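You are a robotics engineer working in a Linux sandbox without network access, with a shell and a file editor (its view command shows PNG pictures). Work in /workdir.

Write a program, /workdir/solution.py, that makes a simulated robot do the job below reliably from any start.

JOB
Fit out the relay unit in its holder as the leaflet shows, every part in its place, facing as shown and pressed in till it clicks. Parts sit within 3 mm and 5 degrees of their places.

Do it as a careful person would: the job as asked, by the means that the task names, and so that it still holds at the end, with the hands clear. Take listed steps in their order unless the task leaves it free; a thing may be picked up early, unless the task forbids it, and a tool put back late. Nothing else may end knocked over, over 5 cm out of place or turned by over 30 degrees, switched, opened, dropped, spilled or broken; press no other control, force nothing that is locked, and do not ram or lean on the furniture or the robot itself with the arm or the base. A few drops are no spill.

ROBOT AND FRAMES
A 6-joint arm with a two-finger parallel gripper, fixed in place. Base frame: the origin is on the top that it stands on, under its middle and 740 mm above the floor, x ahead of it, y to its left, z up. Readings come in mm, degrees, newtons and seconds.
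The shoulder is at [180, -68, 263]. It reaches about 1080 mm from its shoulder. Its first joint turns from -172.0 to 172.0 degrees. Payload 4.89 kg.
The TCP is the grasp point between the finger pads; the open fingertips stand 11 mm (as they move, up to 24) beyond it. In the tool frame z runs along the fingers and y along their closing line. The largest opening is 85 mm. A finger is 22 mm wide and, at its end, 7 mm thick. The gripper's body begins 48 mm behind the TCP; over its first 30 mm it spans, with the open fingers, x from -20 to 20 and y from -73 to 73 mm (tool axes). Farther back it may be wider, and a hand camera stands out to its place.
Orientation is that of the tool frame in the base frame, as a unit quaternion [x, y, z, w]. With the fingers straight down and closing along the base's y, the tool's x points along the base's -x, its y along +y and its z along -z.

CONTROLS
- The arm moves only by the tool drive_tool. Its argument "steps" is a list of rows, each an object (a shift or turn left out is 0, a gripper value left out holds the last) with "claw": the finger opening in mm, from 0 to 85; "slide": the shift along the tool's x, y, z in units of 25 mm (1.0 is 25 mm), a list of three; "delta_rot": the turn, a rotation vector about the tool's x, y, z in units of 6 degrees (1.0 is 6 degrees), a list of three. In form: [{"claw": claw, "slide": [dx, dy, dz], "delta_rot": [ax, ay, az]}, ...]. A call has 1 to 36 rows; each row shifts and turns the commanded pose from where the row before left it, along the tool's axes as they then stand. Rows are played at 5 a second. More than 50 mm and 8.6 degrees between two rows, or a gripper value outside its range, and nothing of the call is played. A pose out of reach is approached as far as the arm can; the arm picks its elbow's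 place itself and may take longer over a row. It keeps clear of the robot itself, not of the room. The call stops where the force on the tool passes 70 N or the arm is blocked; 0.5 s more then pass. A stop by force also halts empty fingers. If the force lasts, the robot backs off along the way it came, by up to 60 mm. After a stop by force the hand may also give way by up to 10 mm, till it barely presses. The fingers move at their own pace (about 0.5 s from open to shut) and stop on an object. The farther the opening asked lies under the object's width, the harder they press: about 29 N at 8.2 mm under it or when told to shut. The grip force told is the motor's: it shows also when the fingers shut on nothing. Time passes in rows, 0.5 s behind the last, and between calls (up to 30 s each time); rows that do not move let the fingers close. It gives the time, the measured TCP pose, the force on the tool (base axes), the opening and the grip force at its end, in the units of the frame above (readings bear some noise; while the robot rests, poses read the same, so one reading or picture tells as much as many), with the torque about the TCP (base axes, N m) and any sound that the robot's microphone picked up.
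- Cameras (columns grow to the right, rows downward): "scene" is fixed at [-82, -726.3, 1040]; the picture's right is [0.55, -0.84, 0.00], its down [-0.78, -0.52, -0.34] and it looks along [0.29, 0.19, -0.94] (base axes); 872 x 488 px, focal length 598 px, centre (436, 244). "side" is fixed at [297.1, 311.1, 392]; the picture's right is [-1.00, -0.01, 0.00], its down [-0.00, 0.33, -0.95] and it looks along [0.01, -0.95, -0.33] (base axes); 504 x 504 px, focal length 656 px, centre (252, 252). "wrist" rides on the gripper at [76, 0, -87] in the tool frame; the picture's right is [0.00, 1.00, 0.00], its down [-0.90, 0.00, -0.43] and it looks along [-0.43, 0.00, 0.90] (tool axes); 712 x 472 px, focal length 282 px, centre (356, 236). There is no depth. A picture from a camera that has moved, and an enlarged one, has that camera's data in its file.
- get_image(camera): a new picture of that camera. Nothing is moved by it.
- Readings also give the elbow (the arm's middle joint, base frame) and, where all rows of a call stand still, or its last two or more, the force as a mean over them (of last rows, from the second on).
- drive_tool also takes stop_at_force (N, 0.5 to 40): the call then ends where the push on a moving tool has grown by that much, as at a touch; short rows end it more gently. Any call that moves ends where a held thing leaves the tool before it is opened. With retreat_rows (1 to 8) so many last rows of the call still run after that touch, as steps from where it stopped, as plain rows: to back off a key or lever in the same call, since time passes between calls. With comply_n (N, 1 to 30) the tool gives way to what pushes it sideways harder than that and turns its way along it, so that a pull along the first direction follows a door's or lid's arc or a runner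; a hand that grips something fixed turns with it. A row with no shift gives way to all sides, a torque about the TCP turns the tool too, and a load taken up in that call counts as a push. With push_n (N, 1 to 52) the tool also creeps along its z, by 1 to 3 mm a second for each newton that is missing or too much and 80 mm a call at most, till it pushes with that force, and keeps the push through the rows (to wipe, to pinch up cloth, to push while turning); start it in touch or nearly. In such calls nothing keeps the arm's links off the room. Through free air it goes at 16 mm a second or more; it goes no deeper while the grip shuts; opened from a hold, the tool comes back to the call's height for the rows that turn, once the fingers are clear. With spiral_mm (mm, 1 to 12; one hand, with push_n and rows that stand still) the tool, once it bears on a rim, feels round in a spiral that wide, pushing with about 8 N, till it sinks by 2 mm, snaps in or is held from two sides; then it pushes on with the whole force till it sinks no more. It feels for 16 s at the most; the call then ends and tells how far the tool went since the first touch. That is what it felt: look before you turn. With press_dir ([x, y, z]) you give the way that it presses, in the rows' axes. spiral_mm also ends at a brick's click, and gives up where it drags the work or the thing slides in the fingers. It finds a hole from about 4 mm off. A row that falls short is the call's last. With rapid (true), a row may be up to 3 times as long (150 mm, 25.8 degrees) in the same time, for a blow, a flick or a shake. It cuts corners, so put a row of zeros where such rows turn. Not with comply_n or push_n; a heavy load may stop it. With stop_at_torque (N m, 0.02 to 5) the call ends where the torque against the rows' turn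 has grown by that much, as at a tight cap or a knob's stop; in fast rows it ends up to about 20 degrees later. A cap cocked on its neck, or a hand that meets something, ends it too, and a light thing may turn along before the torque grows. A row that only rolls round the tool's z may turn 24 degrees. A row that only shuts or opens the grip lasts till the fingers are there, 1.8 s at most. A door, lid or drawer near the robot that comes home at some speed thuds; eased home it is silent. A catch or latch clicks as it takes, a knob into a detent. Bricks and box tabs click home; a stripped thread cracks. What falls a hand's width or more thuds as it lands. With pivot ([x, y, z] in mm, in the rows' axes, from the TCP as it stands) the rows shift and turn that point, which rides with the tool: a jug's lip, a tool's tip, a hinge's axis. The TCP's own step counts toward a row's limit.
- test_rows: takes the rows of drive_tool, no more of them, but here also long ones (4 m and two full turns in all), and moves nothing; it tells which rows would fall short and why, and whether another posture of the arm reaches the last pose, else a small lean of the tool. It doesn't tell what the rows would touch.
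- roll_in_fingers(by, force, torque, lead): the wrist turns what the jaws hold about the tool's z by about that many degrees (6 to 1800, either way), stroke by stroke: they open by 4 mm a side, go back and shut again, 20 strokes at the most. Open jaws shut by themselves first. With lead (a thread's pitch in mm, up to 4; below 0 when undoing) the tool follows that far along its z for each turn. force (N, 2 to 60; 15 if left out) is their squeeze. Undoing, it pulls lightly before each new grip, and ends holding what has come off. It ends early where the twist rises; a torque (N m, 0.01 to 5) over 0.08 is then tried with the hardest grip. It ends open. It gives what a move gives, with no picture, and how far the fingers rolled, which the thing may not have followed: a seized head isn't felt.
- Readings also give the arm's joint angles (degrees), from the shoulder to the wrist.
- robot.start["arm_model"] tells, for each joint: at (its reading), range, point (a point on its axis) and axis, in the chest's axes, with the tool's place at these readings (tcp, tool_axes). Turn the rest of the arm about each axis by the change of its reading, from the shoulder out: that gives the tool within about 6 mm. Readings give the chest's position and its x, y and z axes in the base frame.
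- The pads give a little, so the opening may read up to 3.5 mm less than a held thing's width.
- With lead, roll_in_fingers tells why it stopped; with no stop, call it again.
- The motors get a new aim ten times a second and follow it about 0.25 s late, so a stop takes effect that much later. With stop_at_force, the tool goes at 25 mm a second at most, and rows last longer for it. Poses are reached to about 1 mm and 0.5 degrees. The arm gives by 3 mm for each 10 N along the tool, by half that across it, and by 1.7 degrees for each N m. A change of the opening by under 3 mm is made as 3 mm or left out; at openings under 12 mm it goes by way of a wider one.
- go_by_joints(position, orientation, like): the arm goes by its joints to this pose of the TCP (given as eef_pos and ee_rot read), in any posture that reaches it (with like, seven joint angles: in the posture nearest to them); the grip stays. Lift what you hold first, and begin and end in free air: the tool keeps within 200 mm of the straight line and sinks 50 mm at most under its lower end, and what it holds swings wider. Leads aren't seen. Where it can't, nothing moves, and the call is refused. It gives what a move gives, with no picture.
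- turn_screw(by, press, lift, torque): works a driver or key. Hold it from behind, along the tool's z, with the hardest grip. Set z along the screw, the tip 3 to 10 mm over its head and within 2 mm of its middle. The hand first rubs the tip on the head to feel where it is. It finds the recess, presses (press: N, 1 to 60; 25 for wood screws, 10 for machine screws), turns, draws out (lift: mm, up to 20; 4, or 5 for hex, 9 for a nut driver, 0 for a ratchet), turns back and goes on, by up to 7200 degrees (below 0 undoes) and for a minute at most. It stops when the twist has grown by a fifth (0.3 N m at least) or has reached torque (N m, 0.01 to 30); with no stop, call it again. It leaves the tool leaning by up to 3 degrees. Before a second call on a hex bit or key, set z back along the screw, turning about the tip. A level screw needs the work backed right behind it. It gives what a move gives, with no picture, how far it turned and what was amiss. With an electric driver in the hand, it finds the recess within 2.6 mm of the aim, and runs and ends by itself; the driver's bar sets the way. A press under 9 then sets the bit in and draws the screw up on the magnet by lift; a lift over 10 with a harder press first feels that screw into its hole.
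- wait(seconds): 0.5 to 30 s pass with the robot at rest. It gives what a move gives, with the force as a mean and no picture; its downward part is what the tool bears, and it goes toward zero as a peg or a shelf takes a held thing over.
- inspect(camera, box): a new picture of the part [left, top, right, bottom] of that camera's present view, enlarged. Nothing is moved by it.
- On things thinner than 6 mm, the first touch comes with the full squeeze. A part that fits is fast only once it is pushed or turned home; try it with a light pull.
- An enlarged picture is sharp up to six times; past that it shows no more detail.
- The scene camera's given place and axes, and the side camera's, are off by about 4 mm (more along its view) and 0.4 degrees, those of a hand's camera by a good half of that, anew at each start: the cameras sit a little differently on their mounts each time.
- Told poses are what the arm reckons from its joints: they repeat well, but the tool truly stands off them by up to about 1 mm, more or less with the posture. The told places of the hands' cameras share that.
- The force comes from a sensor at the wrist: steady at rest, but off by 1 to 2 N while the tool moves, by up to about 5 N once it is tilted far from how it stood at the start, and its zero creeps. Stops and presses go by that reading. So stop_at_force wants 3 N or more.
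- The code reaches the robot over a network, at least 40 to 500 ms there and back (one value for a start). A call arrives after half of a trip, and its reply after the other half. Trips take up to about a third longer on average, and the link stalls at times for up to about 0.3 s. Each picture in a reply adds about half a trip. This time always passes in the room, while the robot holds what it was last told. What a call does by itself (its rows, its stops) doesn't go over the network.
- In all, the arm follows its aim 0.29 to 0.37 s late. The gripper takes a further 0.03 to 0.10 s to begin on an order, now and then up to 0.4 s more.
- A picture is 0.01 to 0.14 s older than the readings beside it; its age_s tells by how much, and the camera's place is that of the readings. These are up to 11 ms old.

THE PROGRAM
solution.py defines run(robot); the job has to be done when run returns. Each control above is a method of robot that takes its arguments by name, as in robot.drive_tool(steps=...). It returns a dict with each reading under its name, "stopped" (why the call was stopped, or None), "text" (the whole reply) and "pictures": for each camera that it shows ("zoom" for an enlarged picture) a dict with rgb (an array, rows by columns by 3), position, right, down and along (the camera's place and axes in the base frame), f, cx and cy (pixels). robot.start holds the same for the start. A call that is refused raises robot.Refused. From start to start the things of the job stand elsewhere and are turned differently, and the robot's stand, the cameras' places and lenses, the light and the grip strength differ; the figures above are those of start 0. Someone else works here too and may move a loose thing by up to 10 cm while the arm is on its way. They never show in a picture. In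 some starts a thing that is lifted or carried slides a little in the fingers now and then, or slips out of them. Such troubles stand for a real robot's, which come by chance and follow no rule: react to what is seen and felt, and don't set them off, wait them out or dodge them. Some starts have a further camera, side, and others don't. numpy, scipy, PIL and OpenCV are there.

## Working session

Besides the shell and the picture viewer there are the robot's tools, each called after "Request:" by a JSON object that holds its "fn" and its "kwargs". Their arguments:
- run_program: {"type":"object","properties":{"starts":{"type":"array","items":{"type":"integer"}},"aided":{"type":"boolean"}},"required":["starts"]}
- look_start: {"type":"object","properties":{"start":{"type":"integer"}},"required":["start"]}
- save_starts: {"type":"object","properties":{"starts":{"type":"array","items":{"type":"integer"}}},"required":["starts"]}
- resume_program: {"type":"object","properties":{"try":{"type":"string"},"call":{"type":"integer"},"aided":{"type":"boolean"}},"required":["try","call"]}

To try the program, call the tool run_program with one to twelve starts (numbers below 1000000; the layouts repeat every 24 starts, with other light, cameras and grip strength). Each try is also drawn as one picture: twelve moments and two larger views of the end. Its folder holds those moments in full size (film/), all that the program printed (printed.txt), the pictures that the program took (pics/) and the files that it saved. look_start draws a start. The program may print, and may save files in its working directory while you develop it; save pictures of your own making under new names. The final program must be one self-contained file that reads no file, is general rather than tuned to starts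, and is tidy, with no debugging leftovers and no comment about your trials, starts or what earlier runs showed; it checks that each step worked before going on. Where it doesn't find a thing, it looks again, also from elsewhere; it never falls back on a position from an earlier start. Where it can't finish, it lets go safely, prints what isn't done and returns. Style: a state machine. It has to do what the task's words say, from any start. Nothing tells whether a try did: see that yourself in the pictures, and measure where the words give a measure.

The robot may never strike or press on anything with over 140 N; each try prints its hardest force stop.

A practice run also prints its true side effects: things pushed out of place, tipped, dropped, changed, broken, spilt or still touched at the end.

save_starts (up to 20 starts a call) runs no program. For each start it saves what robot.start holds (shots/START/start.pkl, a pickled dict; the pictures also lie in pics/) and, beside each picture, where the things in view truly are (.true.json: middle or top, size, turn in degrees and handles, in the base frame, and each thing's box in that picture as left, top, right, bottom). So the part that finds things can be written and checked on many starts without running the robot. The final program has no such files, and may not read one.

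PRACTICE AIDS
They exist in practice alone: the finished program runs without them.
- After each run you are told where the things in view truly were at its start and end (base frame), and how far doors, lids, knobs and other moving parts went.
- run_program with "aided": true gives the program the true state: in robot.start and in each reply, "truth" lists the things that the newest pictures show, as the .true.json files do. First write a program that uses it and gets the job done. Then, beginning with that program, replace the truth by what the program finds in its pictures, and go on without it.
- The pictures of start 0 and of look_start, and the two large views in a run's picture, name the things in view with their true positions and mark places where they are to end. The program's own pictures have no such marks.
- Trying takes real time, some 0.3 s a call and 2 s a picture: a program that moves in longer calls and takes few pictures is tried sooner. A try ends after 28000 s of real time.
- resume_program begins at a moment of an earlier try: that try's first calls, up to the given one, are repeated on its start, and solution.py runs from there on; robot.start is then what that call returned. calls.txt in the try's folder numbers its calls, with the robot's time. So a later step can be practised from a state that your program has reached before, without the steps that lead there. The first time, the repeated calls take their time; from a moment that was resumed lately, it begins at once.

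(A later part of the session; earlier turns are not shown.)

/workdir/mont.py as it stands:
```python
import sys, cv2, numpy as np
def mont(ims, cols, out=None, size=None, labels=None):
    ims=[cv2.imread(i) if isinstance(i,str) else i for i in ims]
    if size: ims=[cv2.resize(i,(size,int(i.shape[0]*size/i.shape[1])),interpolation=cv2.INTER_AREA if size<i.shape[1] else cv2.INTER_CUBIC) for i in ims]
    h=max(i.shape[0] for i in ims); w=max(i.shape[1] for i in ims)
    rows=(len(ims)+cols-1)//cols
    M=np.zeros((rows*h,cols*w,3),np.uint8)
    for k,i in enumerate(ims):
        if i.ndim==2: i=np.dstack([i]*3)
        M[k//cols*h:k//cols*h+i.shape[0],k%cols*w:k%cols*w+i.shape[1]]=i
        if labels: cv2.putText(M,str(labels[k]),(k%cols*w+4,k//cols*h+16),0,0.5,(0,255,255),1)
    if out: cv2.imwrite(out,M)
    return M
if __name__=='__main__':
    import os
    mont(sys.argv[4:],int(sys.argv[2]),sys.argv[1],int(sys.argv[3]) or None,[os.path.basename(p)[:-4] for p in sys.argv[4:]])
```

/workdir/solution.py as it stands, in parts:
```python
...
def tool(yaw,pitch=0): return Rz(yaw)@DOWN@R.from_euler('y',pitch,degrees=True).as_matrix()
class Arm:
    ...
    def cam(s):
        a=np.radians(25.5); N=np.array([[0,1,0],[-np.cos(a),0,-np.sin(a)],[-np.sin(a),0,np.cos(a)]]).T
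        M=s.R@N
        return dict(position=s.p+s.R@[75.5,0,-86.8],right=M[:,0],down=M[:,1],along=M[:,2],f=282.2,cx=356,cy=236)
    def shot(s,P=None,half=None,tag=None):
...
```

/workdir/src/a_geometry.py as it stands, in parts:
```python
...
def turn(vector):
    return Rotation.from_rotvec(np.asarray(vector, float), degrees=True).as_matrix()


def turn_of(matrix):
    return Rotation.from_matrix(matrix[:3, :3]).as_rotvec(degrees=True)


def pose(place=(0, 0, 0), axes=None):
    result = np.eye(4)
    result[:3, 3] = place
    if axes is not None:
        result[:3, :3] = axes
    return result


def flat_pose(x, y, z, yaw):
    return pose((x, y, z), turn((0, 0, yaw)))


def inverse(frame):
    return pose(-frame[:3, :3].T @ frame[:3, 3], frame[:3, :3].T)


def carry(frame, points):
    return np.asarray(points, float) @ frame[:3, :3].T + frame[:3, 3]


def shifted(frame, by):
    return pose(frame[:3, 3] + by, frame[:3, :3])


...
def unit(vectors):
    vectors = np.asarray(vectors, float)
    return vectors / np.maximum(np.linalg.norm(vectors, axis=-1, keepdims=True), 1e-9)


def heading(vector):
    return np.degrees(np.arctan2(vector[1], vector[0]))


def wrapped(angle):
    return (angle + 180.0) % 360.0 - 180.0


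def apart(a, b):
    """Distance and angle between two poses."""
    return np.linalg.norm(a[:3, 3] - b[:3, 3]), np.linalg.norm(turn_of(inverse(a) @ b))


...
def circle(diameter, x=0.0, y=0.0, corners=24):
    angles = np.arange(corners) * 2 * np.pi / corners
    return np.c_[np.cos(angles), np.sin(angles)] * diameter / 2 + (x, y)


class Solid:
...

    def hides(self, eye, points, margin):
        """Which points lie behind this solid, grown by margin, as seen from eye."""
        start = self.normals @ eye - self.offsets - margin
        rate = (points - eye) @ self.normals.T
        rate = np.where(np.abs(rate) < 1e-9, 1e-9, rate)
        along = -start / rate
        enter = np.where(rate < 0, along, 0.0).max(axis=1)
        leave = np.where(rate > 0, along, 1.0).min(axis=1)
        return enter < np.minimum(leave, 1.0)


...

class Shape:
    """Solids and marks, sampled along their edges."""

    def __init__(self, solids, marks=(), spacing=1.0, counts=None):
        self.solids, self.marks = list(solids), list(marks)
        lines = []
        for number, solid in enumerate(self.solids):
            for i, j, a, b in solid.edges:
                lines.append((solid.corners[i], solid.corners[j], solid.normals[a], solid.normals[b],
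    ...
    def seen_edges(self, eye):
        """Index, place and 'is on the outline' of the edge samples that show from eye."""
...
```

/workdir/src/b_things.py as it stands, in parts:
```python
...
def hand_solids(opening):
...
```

```bash
cd /workdir && cat > src/c_vision.py <<'EOF'


# --------------------------------------------------------------------------------------
# Pictures, and fitting a shape to their edges
# --------------------------------------------------------------------------------------

EDGE_NOISE = 0.3


def camera_pose(picture):
    axes = np.c_[picture["right"], picture["down"], picture["along"]]
    return pose(picture["position"], Rotation.from_matrix(axes).as_matrix())


def sample(image, pixels):
    x, y = (np.atleast_2d(pixels[..., k] - 0.5).astype(np.float32) for k in (0, 1))
    values = cv2.remap(image, x, y, cv2.INTER_LINEAR, borderMode=cv2.BORDER_REPLICATE)
    return values.reshape(pixels.shape[:-1] + image.shape[2:])


class View:
    """A picture and its camera. blockers are (place, solids) that may hide what is sought."""

    def __init__(self, picture, mount=None, blockers=()):
        self.rgb = picture["rgb"]
        self.tone = cv2.GaussianBlur(np.sqrt(self.rgb.astype(np.float32) + 4), (0, 0), 0.8)
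        grain = np.median(np.linalg.norm(self.tone[::3, 2::3] - self.tone[::3, :-2:3], axis=2))
        self.faint = max(0.2, 3 * grain)
        self.told = camera_pose(picture)
        self.frame = self.told if mount is None else self.told @ mount
        self.focal, self.centre = picture["f"], np.array([picture["cx"], picture["cy"]], float)
        self.size = np.array(self.rgb.shape[1::-1], float)
        self.blockers = list(blockers)

    @property
    def eye(self):
        return self.frame[:3, 3]

    def local(self, points):
        return (points - self.eye) @ self.frame[:3, :3]

    def project(self, points):
        local = self.local(points)
        return local[..., :2] / np.maximum(local[..., 2:], 1e-3) * self.focal + self.centre

    def shows(self, points, margin=0.8):
        """Which points lie in the picture and behind no blocker."""
        pixels = self.project(points)
        result = np.all((pixels > 4) & (pixels < self.size - 4), axis=1)
        for place, solids in self.blockers:
            back = inverse(place)
            eye, near = carry(back, self.eye), carry(back, points)
            for solid in solids:
                if solid.depth(eye) < -margin:
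                    result &= ~solid.hides(eye, near, margin)
        return result

    def edge_samples(self, shape, place):
        """Places, picture normals and weights of the shape's edge samples in this picture."""
        index, points, outline = shape.seen_edges(carry(inverse(place), self.eye))
        points, runs = carry(place, points), shape.runs[index] @ place[:3, :3].T
        runs = unit(self.project(points + 0.1 * runs) - self.project(points))
        weights = np.where(outline | (shape.owners[index] < 0), 1.0, 0.3)
        keep = self.shows(points)
        return points[keep], np.c_[-runs[:, 1], runs[:, 0]][keep], weights[keep]

    def edge_misses(self, shape, place, reach):
        """For each edge sample: its place, the way that moves it across its edge in the picture,
        how far it lies off the picture's nearest edge (mm), that edge's strength, and a weight."""
        points, normals, weights = self.edge_samples(shape, place)
        if not len(points):
            return points, points, weights, weights, weights
        local, pixels = self.local(points), self.project(points)
        scale = self.focal / local[:, 2]
        span = max(2.0, reach * np.median(scale))
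        steps = np.arange(-span - 1.5, span + 1.6, 0.5)
        line = pixels[:, None] + normals[:, None] * steps[None, :, None]
        runs = np.c_[normals[:, 1], -normals[:, 0]][:, None]
        profile = sum(sample(self.tone, line + runs * shift) for shift in (-2, 0, 2)) / 3
        slope, steps = np.linalg.norm(profile[:, 4:] - profile[:, :-4], axis=2), steps[3:-3]
        before, here, after = slope[:, :-2], slope[:, 1:-1], slope[:, 2:]
        peak = (here >= before) & (here > after) & (here > self.faint)
        merit = peak * np.minimum(here, 1.5) * np.exp(-0.5 * (steps / (0.6 * span)) ** 2)
        best = np.arange(len(points)), merit.argmax(axis=1)
        before, here, after = before[best], here[best], after[best]
        offset = steps[best[1]] + 0.25 * (before - after) / np.minimum(before - 2 * here + after, -1e-6)
        strength = np.where(merit[best] > 0, np.minimum(here, 1.0), 0.0)
        pulls = np.c_[normals, -np.sum(normals * local[:, :2], axis=1) / local[:, 2]] @ self.frame[:3, :3].T
        return points, pulls, np.where(strength > 0, -offset / scale, 0.0), strength, weights

    def support(self, shape, place):
        """The share of the shape's edges that the picture bears out, and how many there are."""
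        points, _, misses, strength, weights = self.edge_misses(shape, place, 0.6)
        if not len(points):
            return 0.0, 0.0
        allowed = np.maximum(0.3, 1.0 * self.local(points)[:, 2] / self.focal)
        borne = np.minimum(strength / (2 * self.faint), 1.0) * np.exp(-0.5 * (misses / allowed) ** 4)
        return np.average(borne, weights=weights), weights.sum()


def motion_rows(points, pulls, about):
    """How each miss grows with a shift (mm) and a turn (degrees) in the frame 'about'."""
    levers = np.radians(np.cross(points - about[:3, 3], pulls))
    return np.c_[pulls @ about[:3, :3], levers @ about[:3, :3]]


def robust_step(rows, misses, weights, state, spread, reach):
    """The step that best cancels the misses, while the state keeps within its spread of zero."""
    step = np.zeros(len(state))
    for _ in range(5):
        trust = weights / (1 + ((misses + rows @ step) / (0.3 * reach)) ** 2) / EDGE_NOISE ** 2
        normal = rows.T @ (rows * trust[:, None]) + np.diag(spread ** -2.0)
        step = -np.linalg.solve(normal, rows.T @ (trust * misses) + state / spread ** 2)
    return step


def moved(place, state, about):
    return about @ pose(state[:3], turn(state[3:6])) @ inverse(about) @ place


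def fit(views, shape, place, spread, reaches, about=None):
    """The place near the given one where the shape's edges best meet those of the pictures.
    spread says how far it may be off, along and about the axes of 'about' (or its own)."""
    about = place if about is None else about
    state, spread = np.zeros(6), np.array(spread, float)
    for reach in reaches:
        found = [view.edge_misses(shape, moved(place, state, about), reach) for view in views]
        points, pulls, misses, strength, weights = (np.concatenate(column) for column in zip(*found))
        rows = motion_rows(points, pulls, shifted(about, about[:3, :3] @ state[:3]))
        state += robust_step(rows, misses, strength * weights, state, spread, reach)
    return moved(place, state, about)


def support(views, shape, place):
    shares, counts = np.array([view.support(shape, place) for view in views]).T
    return float(shares @ counts / max(counts.sum(), 20.0))


def calibrate(views, board, mount):
    """Fits the board's place and the hand camera's true seat together; returns both."""
    spread = np.array([5, 5, 1, 0.15, 0.15, 3, 4, 4, 4, 0.6, 0.6, 0.6], float)
    state = np.zeros(12)
    for reach in (2.0, 1.5, 1.0, 0.7, 0.5, 0.5):
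        place, found = moved(board, state, board), []
        for view in views:
            view.frame = view.told @ mount @ pose(state[6:9], turn(state[9:]))
            points, pulls, misses, strength, weights = view.edge_misses(BOARD, place, reach)
            rows = np.c_[motion_rows(points, pulls, place), -motion_rows(points, pulls, view.frame)]
            found.append((rows, misses, strength * weights))
        state += robust_step(*(np.concatenate(column) for column in zip(*found)), state, spread, reach)
    mount = mount @ pose(state[6:9], turn(state[9:]))
    for view in views:
        view.frame = view.told @ mount
    return moved(board, state, board), mount
EOF
python3 - <<'EOF'
s=open('/workdir/src/a_geometry.py').read()
s=s.replace('''    def hides(self, eye, points, margin):''','''    def depth(self, points):
        """How far the points lie inside (below zero: at least that far outside)."""
        return -(points @ self.normals.T - self.offsets).max(axis=-1)

    def hides(self, eye, points, margin):''')
open('/workdir/src/a_geometry.py','w').write(s)
EOF
cat > src/d_arm.py <<'EOF'


# --------------------------------------------------------------------------------------
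# The arm
# --------------------------------------------------------------------------------------

ROW_SHIFT, ROW_TURN, ROWS_A_CALL = 25.0, 6.0, 36
STILL = {"slide": [0.0, 0.0, 0.0]}
FINGERS_DOWN = np.diag([-1.0, 1.0, -1.0])


class Trouble(Exception):
    """Something went otherwise than meant; the state machine decides what follows."""


def tool_axes(yaw, pitch=0.0):
    """Fingers down, the camera on the side opposite to the heading yaw, and raised by pitch."""
    return turn((0, 0, yaw)) @ FINGERS_DOWN @ turn((0, pitch, 0))


def row_between(start, end):
    step = inverse(start) @ end
    return {"slide": (step[:3, 3] / ROW_SHIFT).tolist(), "delta_rot": (turn_of(step) / ROW_TURN).tolist()}


def rows_along(poses):
    return [row_between(a, b) for a, b in zip(poses, poses[1:])]


class Links:
    """The arm's measures, from its model: enough to tell its posture for a pose of the tool."""

    def __init__(self, start):
        model = start["arm_model"]
        points, axes = np.array(model["point"]), unit(model["axis"])
        across = axes[1]
        flat = points - np.outer(points @ across, across)
        self.shoulder = carry(pose(start["chest position"], np.array(start["chest axes"]).T), points[0])
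        self.upper, self.lower = np.linalg.norm(flat[3] - flat[1]), np.linalg.norm(flat[4] - flat[3])
        self.aside = (np.array(model["tcp"]) - points[0]) @ across
        self.wrist = abs((points[6] - points[4]) @ axes[5])
        self.hand = (np.array(model["tcp"]) - points[5]) @ axes[6]

    def polar(self, place):
        offset = place[:3, 3] - self.shoulder
        return heading(offset), np.hypot(*offset[:2]), place[2, 3]

    def swing(self, point):
        """The first joint's angle that brings the arm's plane to the point."""
        offset = point - self.shoulder
        return heading(offset) - np.degrees(np.arcsin(min(1.0, self.aside / np.hypot(*offset[:2]))))

    def posture(self, place):
        """The elbow's bend and the last joint's angle, and the middles of the two wrist joints."""
        centre = place[:3, 3] - self.hand * place[:3, 2]
        across = turn((0, 0, self.swing(centre) + 90))[:, 0]
        inward = unit(np.cross(place[:3, 2], across)) * -1
        joint = centre + self.wrist * inward
        span = np.linalg.norm(joint - self.aside * across - self.shoulder)
        bend = (span ** 2 - self.upper ** 2 - self.lower ** 2) / (2 * self.upper * self.lower)
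        twist = heading((inward @ place[:3, 0], -inward @ place[:3, 1]))
        return np.degrees(np.arccos(np.clip(bend, -1, 1))), twist, centre, joint

    def path(self, start, end, step=45.0):
        """Poses from start to end that swing round the shoulder and never wind up the wrist."""
        def split(place):
            yaw = heading(place[:3, 1]) - 90
            swing = self.swing(place[:3, 3])
            yaw = swing - wrapped(swing - yaw)
            return np.r_[self.polar(place), yaw, turn_of(tool_axes(yaw).T @ place[:3, :3])]
        a, b = split(start), split(end)
        length = np.linalg.norm([np.radians(b[0] - a[0]) * max(a[1], b[1]), b[1] - a[1], b[2] - a[2]])
        angle = abs(b[3] - a[3]) + np.linalg.norm(b[4:] - a[4:])
        poses = []
        for c in np.linspace(a, b, 2 + int(max(length / step, angle / 8.0))):
            place = turn((0, 0, c[0])) @ (c[1], 0, c[2]) + self.shoulder * (1, 1, 0)
            poses.append(pose(place, tool_axes(c[3]) @ turn(c[4:])))
        return poses


class Arm:
    """The robot, with poses in the frame in which the hand camera's places are told."""

    def __init__(self, robot):
        self.robot, self.links = robot, Links(robot.start)
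        picture = robot.start["pictures"]["wrist"]
        self.lens = picture["f"], np.array([picture["cx"], picture["cy"]]), np.array(picture["rgb"].shape[1::-1])
        self.mount = np.eye(4)
        self.offsets = [self.tool_of(picture)[:3, 3] - robot.start["eef_pos"]]
        self.note(robot.start)

    @staticmethod
    def tool_of(picture):
        return camera_pose(picture) @ inverse(CAMERA_ON_TOOL)

    def note(self, reply):
        self.reply, self.opening = reply, reply["opening"]
        self.place = pose(reply["eef_pos"] + np.mean(self.offsets, axis=0),
                          Rotation.from_quat(reply["ee_rot"]).as_matrix())
        return reply

    def drive(self, rows, **options):
        """Plays the rows; tells whether all of them were played."""
        for first in range(0, len(rows), ROWS_A_CALL):
            reply = self.note(self.robot.drive_tool(steps=rows[first:first + ROWS_A_CALL], **options))
            if reply["stopped"] or "out of reach" in reply["text"]:
                return False
        return True

    def move(self, *stations, opening=None, step=45.0, **options):
        """Goes by way of the stations; tells whether the last one was reached."""
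        poses = [self.place]
        for station in stations:
            poses += self.links.path(poses[-1], station, step)[1:]
        rows = rows_along(poses)
        if opening is not None:
            rows[0]["claw"] = float(opening)
        played = self.drive(rows + [STILL], **options)
        distance, angle = apart(self.place, stations[-1])
        return played and distance < 4 and angle < 2

    def settle(self, target, within=0.3):
        """Takes out what is left between the tool and the target."""
        for _ in range(3):
            distance, angle = apart(self.place, target)
            if distance < within and angle < within or not self.move(target):
                break

    def grip(self, opening):
        self.drive([{"claw": float(opening)}, STILL, STILL])

    def look(self, points=None, blockers=()):
        """A picture from the hand camera, enlarged so that it just holds the points."""
        focal, centre, size = self.lens
        if points is None:
            picture = self.robot.get_image(camera="wrist")["pictures"]["wrist"]
        else:
            local = carry(inverse(self.place @ CAMERA_ON_TOOL @ self.mount), points)
            pixels = np.clip(local[:, :2] / np.maximum(local[:, 2:], 1.0) * focal + centre, 0, size)
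            low, high = pixels.min(axis=0), pixels.max(axis=0)
            half = size / 2 * np.clip(np.max((high - low) / size), 1 / 6, 1.0)
            middle = np.clip((low + high) / 2, half, size - half)
            box = [int(round(side)) for side in np.r_[middle - half, middle + half]]
            picture = self.robot.inspect(camera="wrist", box=box)["pictures"]["zoom"]
        self.place = self.tool_of(picture)
        self.offsets.append(self.place[:3, 3] - self.reply["eef_pos"])
        hand = self.place, hand_solids(self.opening)
        return View(picture, self.mount, [hand, *blockers])
EOF
cat > dev_hooks.py <<'EOF'


# ---- development hooks ----
import pickle as _pickle, time as _time
np.set_printoptions(precision=2, suppress=True, linewidth=200)
_LOG = []


def _short(place):
    return np.r_[place[:3, 3], turn_of(place)].round(2)


class _Spy:
    def __init__(self, robot):
        self._robot, self.start, self.Refused, self.n = robot, robot.start, robot.Refused, 0

    def __getattr__(self, name):
        def call(**kw):
            t = _time.time()
            self.n += 1
            reply = getattr(self._robot, name)(**kw)
            rest = {k: (np.round(v, 2).tolist() if k != 'steps' and not isinstance(v, str) else v) for k, v in kw.items() if k != 'steps'}
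            extra = [l for l in reply['text'].split('\n') if l.split(':')[0] not in ('t', 'eef_pos', 'ee_rot', 'force', 'wrist_torque', 'opening', 'gripper_force', 'joint angles', 'elbow', 'chest position', 'chest axes', 'mean force')]
            if name in ('inspect', 'get_image'):
                p = list(reply['pictures'].values())[0]
                _LOG.append({k: v for k, v in p.items() if k != 'rgb'} | {'png': cv2.imencode('.jpg', p['rgb'][:, :, ::-1], [cv2.IMWRITE_JPEG_QUALITY, 98, cv2.IMWRITE_JPEG_SAMPLING_FACTOR, cv2.IMWRITE_JPEG_SAMPLING_FACTOR_444])[1], 'call': self.n, 'camera': kw['camera']})
                print(f'    [{self.n}] pic {len(_LOG) - 1} {kw["camera"]} f{p["f"]:.0f} ({_time.time() - t:.1f}s)')
            else:
                print(f'    [{self.n}] {name} {len(kw.get("steps", ()))} {rest or ""} t{reply.get("t")} p{reply.get("eef_pos")} F{reply.get("force")} op{reply.get("opening")}/{reply.get("gripper_force")} {reply["stopped"] or ""} {" | ".join(extra)[:400]} ({_time.time() - t:.1f}s)')
            self.truth = reply.get('truth', getattr(self, 'truth', None))
            return reply
        return call


def _tag(**kw):
    _LOG[-1].update(kw)


_run = run


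def run(robot):
    try:
        _run(_Spy(robot))
    finally:
        _pickle.dump(_LOG, open('log.pkl', 'wb'))
EOF
cat > build.sh <<'EOF'
#!/bin/bash
# usage: build.sh main.py [final]
cd /workdir
cat src/[a-e]_*.py $1 > solution.py
[ "$2" = final ] || cat dev_hooks.py >> solution.py
python3 -m py_compile solution.py && wc -l solution.py
EOF
chmod +x build.sh
cat > lib.py <<'EOF'
import glob, pickle, json, time
from mont import mont
for _f in sorted(glob.glob('/workdir/src/[a-e]_*.py')): exec(compile(open(_f).read(),_f,'exec'))
np.set_printoptions(precision=2,suppress=True,linewidth=200)
def load(r):
    L=pickle.load(open(glob.glob(f'/workdir/runs/{r}*/log.pkl')[0],'rb'))
    for z in L:
        if 'png' in z: z['rgb']=cv2.imdecode(z.pop('png'),1)[:,:,::-1].copy()
    return L
def bgr(z): return np.ascontiguousarray((z['rgb'] if isinstance(z,dict) else z.rgb)[:,:,::-1])
def draw(view,shape,place,im=None,color=(0,0,255)):
    im=bgr(view) if im is None else im
    P,n,w=view.edge_samples(shape,place)
    for (u,v),o in zip(view.project(P),w): cv2.circle(im,(int((u-.5)*16),int((v-.5)*16)),14,color if o==1 else (255,0,255),-1,cv2.LINE_AA,4)
    return im
def short(p): return np.r_[p[:3,3],turn_of(p)].round(2)
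EOF
cat > t6.py <<'EOF'
from lib import *
for s in (0,3,12,20,21):
    st=pickle.load(open(f'shots/{s}/start.pkl','rb')); k=Links(st)
    P=pose(st['eef_pos'],Rotation.from_quat(st['ee_rot']).as_matrix())
    print(vars(k)); print(k.posture(P),k.swing(P[:3,3]),st['joint angles'])
L=load('005')
for z in L[:12]+L[20:26]:
    print(np.round(k.posture(Arm.tool_of(z))[:2],1),z['joints'])
V=[View(z) for z in L[:8]]
t=time.time(); B,m=calibrate(V,flat_pose(274,-600,0,-90),np.eye(4)); print(short(B),short(m),time.time()-t,[round(support([v],BOARD,B),2) for v in V])
V=[View(z) for z in L[8:26]]
t=time.time(); B,m=calibrate(V,flat_pose(274,-600,0,-90),np.eye(4)); print(short(B),short(m),time.time()-t,[round(support([v],BOARD,B),2) for v in V])
for z in L[:8]: print(short(Arm.tool_of(z))[:3],np.round(z['along'],2),z['f'])
EOF
python3 t6.py
```

```text
{'shoulder': array([ 60.  ,   0.12, 263.1 ]), 'upper': np.float64(425.00714017185453), 'lower': np.float64(392.01989626615176), 'aside': np.float64(133.9041535931097), 'wrist': np.float64(99.95705439102713), 'hand': np.float64(242.0693113274866)}
(np.float64(55.48106119599703), np.float64(-119.49402713884614), array([-207.3 , -747.6 ,  501.87]), array([-158.26, -660.5 ,  501.87])) -119.37943561801714 [-119.4, 44.2, 0.0, 55.5, 99.7, 90.0, -119.5]
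{'shoulder': array([ 60.2,   0.1, 262.9]), 'upper': np.float64(425.01699429581623), 'lower': np.float64(392.0261206239328), 'aside': np.float64(133.97983276930572), 'wrist': np.float64(100.00400545545186), 'hand': np.float64(242.06113942480403)}
(np.float64(113.45855667033715), np.float64(-84.76261057179104), array([ 237.1 , -462.  ,  507.96]), array([ 227.97, -362.41,  507.96])) -84.76261057179104 [-84.7, 3.8, 0.0, 113.4, 117.2, 90.0, -84.7]
{'shoulder': array([ 60.  ,  -0.12, 262.9 ]), 'upper': np.float64(425.01230963055235), 'lower': np.float64(391.99196379649965), 'aside': np.float64(134.2285237246144), 'wrist': np.float64(100.03271368159841), 'hand': np.float64(241.94918917393005)}
(np.float64(109.04320894293767), np.float64(24.084596048353127), array([412.28, 303.4 , 588.95]), array([320.88, 262.76, 589.13])) 23.995427088576452 [24.0, -4.7, 0.0, 109.0, 104.3, 90.0, 24.0]
{'shoulder': array([ 60.1 ,  -0.08, 262.9 ]), 'upper': np.float64(424.9728896944715), 'lower': np.float64(392.0181244797387), 'aside': np.float64(134.13910548643244), 'wrist': np.float64(100.00192100001922), 'hand': np.float64(242.0608113302491)}
(np.float64(22.380001209208217), np.float64(-124.09920205009388), array([-268.7 , -727.8 ,  675.36]), array([-212.8 , -644.88,  675.36])) -123.98461052926487 [-124.0, 48.3, 0.0, 22.5, 70.8, 90.0, -124.0]
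{'shoulder': array([ 60.2 ,  -0.08, 263.2 ]), 'upper': np.float64(425.07513669678445), 'lower': np.float64(391.981146608159), 'aside': np.float64(134.01475567956507), 'wrist': np.float64(99.99601694664068), 'hand': np.float64(242.07215706124734)}
(np.float64(101.98329894644125), np.float64(-33.433147780542754), array([ 578.5 , -180.4 ,  543.17]), array([ 494.94, -125.47,  543.17])) -33.31855625971375 [-33.3, 8.9, 0.0, 102.0, 110.9, 90.0, -33.4]
[ 98.3 -82.7] [-82.8, 30.8, 0.0, 98.3, 129.1, 90.0, -82.8]
[ 85.4 -67.2] [-69.5, 39.8, 0.0, 85.5, 115.9, 113.9, -67.3]
[ 98.4 -37.6] [-82.6, 30.7, 0.0, 98.5, 129.2, 90.2, -37.7]
[98.6  7.8] [-82.5, 29.5, 0.0, 98.6, 128.1, 90.3, 7.7]
[63.2  5.4] [-84.1, 48.5, 0.0, 63.2, 86.3, 87.4, 5.3]
[98.2 52.8] [-82.4, 29.7, 0.0, 98.2, 127.8, 89.6, 52.7]
[104.9  82.1] [-97.3, 28.9, 0.0, 104.8, 130.1, 64.8, 82.0]
[95.4 99. ] [-81.2, 28.4, 0.0, 95.4, 123.8, 90.1, 98.9]
[115.1   8.7] [-81.2, 24.4, 0.0, 115.2, 154.2, 92.2, 8.5]
[103.2 -91.4] [-91.5, 29.2, 0.0, 103.2, 131.8, 75.1, -91.5]
[  97.8 -132.3] [-82.7, 31.0, 0.0, 97.8, 128.5, 90.2, -132.4]
[103.3 -69.7] [-71.5, 36.1, 0.0, 103.4, 130.9, 114.2, -69.8]
[108.   11.1] [-78.9, 35.0, 0.0, 108.0, 154.7, 92.3, 11.0]
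[99.8  4.7] [-85.5, 39.0, 0.0, 99.8, 150.7, 90.9, 4.5]
[96. 10.] [-80.1, 40.9, 0.0, 96.0, 148.7, 92.0, 9.8]
[116.6 -91.1] [-91.1, 28.0, 0.0, 116.6, 144.7, 77.9, -91.1]
[113.8 -84.6] [-84.7, 29.9, 0.0, 113.8, 145.0, 78.0, -84.7]
[104.8 -91. ] [-91.1, 34.3, 0.0, 104.8, 139.0, 77.9, -91.2]
[ 274.15 -600.     -0.8     0.81    0.46  -90.23] [-0.16  5.12  0.99  1.27  0.1   0.07] 0.5501706600189209 [0.34, 0.33, 0.23, 0.29, 0.34, 0.26, 0.33, 0.35]
[ 273.98 -600.86    0.22   -0.13    0.01  -90.  ] [ 0.7   0.69 -2.41 -0.09 -0.18 -0.06] 0.8995018005371094 [0.49, 0.46, 0.34, 0.58, 0.45, 0.52, 0.48, 0.44, 0.35, 0.45, 0.37, 0.3, 0.41, 0.36, 0.38, 0.63, 0.42, 0.59]
[ 272.18 -600.21  138.57] [ 0.43 -0.   -0.9 ] 597.3
[ 324.25 -600.39  128.45] [-0. -0. -1.] 600.0
[ 273.12 -599.27  139.39] [ 0.3  -0.31 -0.9 ] 601.6
[ 273.56 -595.09  148.97] [-0.   -0.43 -0.9 ] 627.9
[ 274.04 -650.87  138.25] [ 0.  0. -1.] 627.9
[ 277.63 -596.15  148.93] [-0.3 -0.3 -0.9] 628.3
[ 222.87 -599.92  138.9 ] [-0.  0. -1.] 629.9
[ 289.6  -600.05  177.08] [-0.43  0.   -0.9 ] 708.5
```

```bash
cd /workdir && python3 - <<'EOF'
s=open('/workdir/src/a_geometry.py').read()
i=s.index('class Shape:')
s=s[:i]+'''def spots_on(corners, spacing):
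    """Points spread evenly over a flat convex polygon, clear of its rim."""
    middle = corners.mean(axis=0)
    along = unit(corners[1] - corners[0])
    normal = unit(np.cross(along, corners[2] - corners[1]))
    axes = np.array([along, np.cross(normal, along)])
    flat = (corners - middle) @ axes.T
    ticks = []
    for low, high in zip(flat.min(axis=0), flat.max(axis=0)):
        count = max(1, round((high - low) / spacing))
        ticks.append(low + (high - low) * (np.arange(count) + 0.5) / count)
    grid = np.stack(np.meshgrid(*ticks), axis=-1).reshape(-1, 2)
    inside = [cv2.pointPolygonTest(flat.astype(np.float32), tuple(spot), True) > 0.5 for spot in grid]
    return middle + grid[inside] @ axes


class Shape:
    """Solids and marks, sampled along their edges and over their faces."""

    def __init__(self, solids, marks=(), spacing=1.0):
        self.solids, self.marks = list(solids), list(marks)
        self.corners = np.concatenate([solid.corners for solid in self.solids])
        self.middle = (self.corners.min(axis=0) + self.corners.max(axis=0)) / 2
        self.radius = np.linalg.norm(self.corners - self.middle, axis=1).max()
        self.sample_edges(spacing)
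        self.sample_faces(3 * spacing)

    def sample_edges(self, spacing):
        lines = []
        for number, solid in enumerate(self.solids):
            for i, j, a, b in solid.edges:
                lines.append((solid.corners[i], solid.corners[j], solid.normals[a], solid.normals[b],
                              solid.fillet, number))
        for mark in self.marks:
            for a, b in zip(mark.corners, np.roll(mark.corners, -1, axis=0)):
                lines.append((a, b, mark.normal, mark.normal, 0.0, -1))
        rows = []
        for a, b, left, right, fillet, owner in lines:
            length = np.linalg.norm(b - a)
            count, rim = max(1, int(length / spacing)), min(0.5, (fillet + 0.3) / length)
            for t in rim + (1 - 2 * rim) * (np.arange(count) + 0.5) / count:
                rows.append(np.r_[a + (b - a) * t, (b - a) / length, left, right, fillet, owner])
        rows = np.array(rows)
        self.points, self.runs, self.left, self.right = (rows[:, k:k + 3] for k in (0, 3, 6, 9))
        self.fillets, self.owners = rows[:, 12], rows[:, 13].astype(int)
        self.bend = np.sum(self.left * self.right, axis=1)

    def sample_faces(self, spacing):
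        rows = []
        for mark in self.marks:
            rows += [(spot, mark.normal, -1, mark.paint) for spot in spots_on(mark.corners, spacing)]
        marked = np.array([row[0] for row in rows]).reshape(-1, 3)
        for number, solid in enumerate(self.solids):
            for face, normal in zip(solid.faces, solid.normals):
                rows += [(spot, normal, number, solid.paint) for spot in spots_on(solid.corners[face], spacing)
                         if np.all(np.linalg.norm(marked - spot, axis=1) > spacing)]
        self.spots, self.facing, self.spot_owners, self.paints = (np.array(column) for column in zip(*rows))

    def hidden(self, eye, points, owners):
        result = np.zeros(len(points), bool)
        for number, solid in enumerate(self.solids):
            result |= solid.hides(eye, points, -0.04) & (owners != number)
        return result

    def seen_edges(self, eye):
        """Index, place and 'is on the outline' of the edge samples that show from eye."""
        sight = unit(eye - self.points)
        left, right = np.sum(sight * self.left, axis=1), np.sum(sight * self.right, axis=1)
        outline = (left > 0) != (right > 0)
        crease = (np.minimum(left, right) > 0.12) & (self.bend < 0.9)
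        mark = (self.owners < 0) & (left > 0.25)
        middle = unit(self.left + self.right)
        grazing = unit(np.cross(sight, self.runs))
        grazing *= np.sign(np.sum(grazing * middle, axis=1))[:, None]
        core = self.points - self.fillets[:, None] * (self.left + self.right) / (1 + self.bend)[:, None]
        points = core + self.fillets[:, None] * np.where(outline[:, None], grazing, middle)
        index = np.flatnonzero(outline | crease | mark)
        index = index[~self.hidden(eye, self.points[index], self.owners[index])]
        return index, points[index], outline[index]

    def seen_spots(self, eye):
        """Index of the face samples that show from eye."""
        index = np.flatnonzero(np.sum(unit(eye - self.spots) * self.facing, axis=1) > 0.3)
        return index[~self.hidden(eye, self.spots[index], self.spot_owners[index])]
'''
open('/workdir/src/a_geometry.py','w').write(s)
EOF
cat > t7.py <<'EOF'
from lib import *
p=pickle.load(open('parts1.pkl','rb')); L=load('008')
m=pose([p['m%d'%i] for i in range(3)],turn([p['m%d'%i] for i in range(3,6)]))
K=dict(fuse=RED_FUSE,fuseY=YELLOW_FUSE,term=TERMINAL,supply=SUPPLY,proc=PROCESSOR,sink=HEAT_SINK,buzzer=BUZZER,guard=GUARD,relayB=BLUE_RELAY,relayO=ORANGE_RELAY)
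S={}
def feat(c,ref): 
    c=np.log(c+8.); return np.c_[c[:,0]-c[:,1],c[:,2]-c[:,1],c.max(1)-np.log(ref+8.)]
for z in L:
    n=z['tag'][0]; v=View(z,m); T=flat_pose(p[n+'.x'],p[n+'.y'],p[n+'.z'],p[n+'.a']); sh=K[n].shape
    i=sh.seen_spots(carry(inverse(T),v.eye)); c=sample(v.rgb,v.project(carry(T,sh.spots[i]))); ref=np.percentile(v.rgb.max(2),85)
    for q in set(sh.paints[i]): S.setdefault((n,q),[]).append(feat(c[sh.paints[i]==q],ref))
    S.setdefault(('tray','-'),[]).append(feat(v.rgb[20:200:10,20:100:10].reshape(-1,3),ref))
    print(n,round(support([v],sh,T),2),round(v.faint,2),ref,end=' | ')
L=load('005'); B=flat_pose(273.2,-600,0,-90); m=pose((2.33,.1,-2.72))
for z in L[:26]:
    v=View(z,m); i=BOARD.seen_spots(carry(inverse(B),v.eye)); P=carry(B,BOARD.spots[i]); k=v.shows(P); i=i[k]; c=sample(v.rgb,v.project(P[k])); ref=np.percentile(v.rgb.max(2),85)
    print(round(support([v],BOARD,B),2),ref,end=' | ')
    for q in set(BOARD.paints[i]): S.setdefault(('board',q),[]).append(feat(c[BOARD.paints[i]==q],ref))
print()
for k,f in S.items():
    f=np.concatenate(f); print(k[0],k[1],*np.percentile(f,[10,50,90],axis=0).T)
EOF
python3 t7.py
```

```text
fuse 0.99 0.2 174.0 | fuseY 0.99 0.22 154.0 | term 0.92 0.2 153.0 | supply 0.87 0.2 166.0 | proc 0.98 0.2 172.0 | sink 0.9 0.22 174.0 | buzzer 0.91 0.2 172.0 | buzzer 0.96 0.2 164.0 | sink 0.88 0.23 153.0 | proc 0.84 0.2 168.0 | supply 0.92 0.2 145.0 | term 0.9 0.2 155.0 | fuseY 0.98 0.2 152.0 | fuse 0.99 0.2 161.0 | guard 0.53 0.2 163.0 | relayB 0.97 0.2 171.0 | fuse 0.97 0.23 162.0 | fuseY 0.95 0.2 160.0 | term 0.95 0.2 147.0 | supply 0.92 0.2 155.0 | proc 0.96 0.2 150.0 | sink 0.88 0.23 140.0 | buzzer 0.94 0.2 145.0 | buzzer 0.93 0.2 168.0 | sink 0.96 0.2 167.0 | proc 0.93 0.2 170.0 | supply 0.92 0.2 179.0 | term 0.97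 0.2 174.0 | fuseY 0.97 0.2 175.0 | fuse 0.99 0.22 172.0 | guard 0.82 0.2 166.0 | relayB 0.97 0.2 181.0 | relayO 0.95 0.2 183.0 | relayB 0.93 0.2 171.0 | guard 0.4 0.21 163.0 | fuse 0.97 0.25 159.0 | fuseY 0.96 0.22 171.0 | term 0.93 0.2 171.0 | supply 0.9 0.2 177.0 | proc 0.87 0.22 157.0 | sink 0.88 0.23 178.0 | buzzer 0.94 0.2 181.0 | buzzer 0.83 0.2 172.0 | sink 0.94 0.22 168.0 | proc 0.92 0.2 160.0 | supply 0.84 0.2 173.0 | term 0.95 0.2 166.0 | fuseY 0.96 0.2 183.0 | fuse 0.94 0.2 157.0 | guard 0.33 0.2 184.0 | relayB 0.96 0.2 177.0 | relayO 0.98 0.2 154.0 | 0.81 145.0 | 0.7 150.0 | 0.7 147.0 | 0.72 152.0 | 0.7 178.0 | 0.65 170.0 | 0.59 145.0 | 0.73 159.0 | 0.84 157.0 | 0.76 149.0 | 0.63 164.0 | 0.82 135.0 | 0.76 147.0 | 0.76 100.0 | 0.79 138.0 | 0.81 119.0 | 0.47 143.0 | 0.84 115.0 | 0.62 141.0 | 0.68 92.0 | 0.77 139.0 | 0.95 142.0 | 0.9 137.0 | 0.95 116.0 | 0.86 154.0 | 0.97 96.0 | 
fuse red [0.87 1.2  1.44] [-0.14 -0.08 -0.02] [-0.61 -0.31 -0.01]
tray - [-0.03 -0.02 -0.01] [-0.01 -0.01  0.01] [-0.25 -0.04  0.02]
fuseY yellow [0.14 0.16 0.18] [-1.72 -1.43 -0.88] [-0.55 -0.26  0.04]
term steel [-0.03 -0.01  0.  ] [-0.02  0.01  0.04] [-1.43 -0.87 -0.03]
term green [-0.73 -0.56 -0.4 ] [-0.5  -0.41 -0.31] [-0.9  -0.52 -0.37]
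supply steel [-0.05 -0.02 -0.  ] [-0.01  0.    0.05] [-1.45 -0.91  0.11]
supply grey [-0.05 -0.04 -0.02] [0.   0.03 0.05] [-0.95 -0.64 -0.41]
proc steel [-0.05 -0.03 -0.01] [-0.03  0.    0.02] [-0.78 -0.56 -0.29]
proc black [-0.06 -0.03  0.03] [0.   0.05 0.18] [-1.89 -1.58 -1.48]
proc blue [-0.52 -0.26 -0.15] [0.26 0.39 0.56] [-1.32 -0.83 -0.57]
sink grey [-0.05 -0.04 -0.02] [0.02 0.04 0.06] [-1.21 -0.46 -0.16]
buzzer black [-0.04  0.    0.  ] [-0.07  0.01  0.05] [-1.58 -1.35 -1.15]
buzzer cream [0.   0.01 0.02] [-0.09 -0.08 -0.07] [-0.5  -0.12 -0.01]
supply black [-0.04 -0.02  0.  ] [-0.01  0.    0.03] [-1.6  -1.43 -1.33]
term black [-0.03  0.    0.02] [-0.03  0.    0.03] [-1.63 -1.5  -1.35]
guard tinted [-0.15 -0.1  -0.08] [0.01 0.02 0.04] [-0.34 -0.26 -0.16]
relayB black [-0.06 -0.03  0.  ] [0.   0.02 0.06] [-1.58 -1.45 -1.24]
relayB white [-0.02 -0.01 -0.01] [0.   0.01 0.01] [0.15 0.18 0.2 ]
relayB blue [-0.64 -0.4  -0.11] [0.2  0.48 0.59] [-0.58 -0.4   0.15]
relayO black [-0.06 -0.04  0.01] [-0.    0.02  0.04] [-1.68 -1.37 -1.26]
relayO white [-0.02 -0.01 -0.01] [0.   0.01 0.01] [0.2  0.22 0.25]
relayO orange [0.37 0.44 0.53] [-0.63 -0.36 -0.26] [-0.5  -0.33  0.2 ]
board black [-0.26 -0.05  0.  ] [-0.15  0.    0.06] [-1.89 -1.39 -0.91]
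board green [-0.84 -0.66 -0.41] [-0.58 -0.48 -0.35] [-1.1  -0.49 -0.12]
board white [-0.02  0.01  0.03] [-0.09 -0.06 -0.04] [-0.48 -0.11  0.11]
```

```bash
cd /workdir && python3 mont.py v/a.png 4 490 $(for s in 1 2 3 5 7 9 12 13 14 15 16 18 20 21 22 23; do echo shots/$s/pics/000_scene.png; done)
```

```text
(no output)
```

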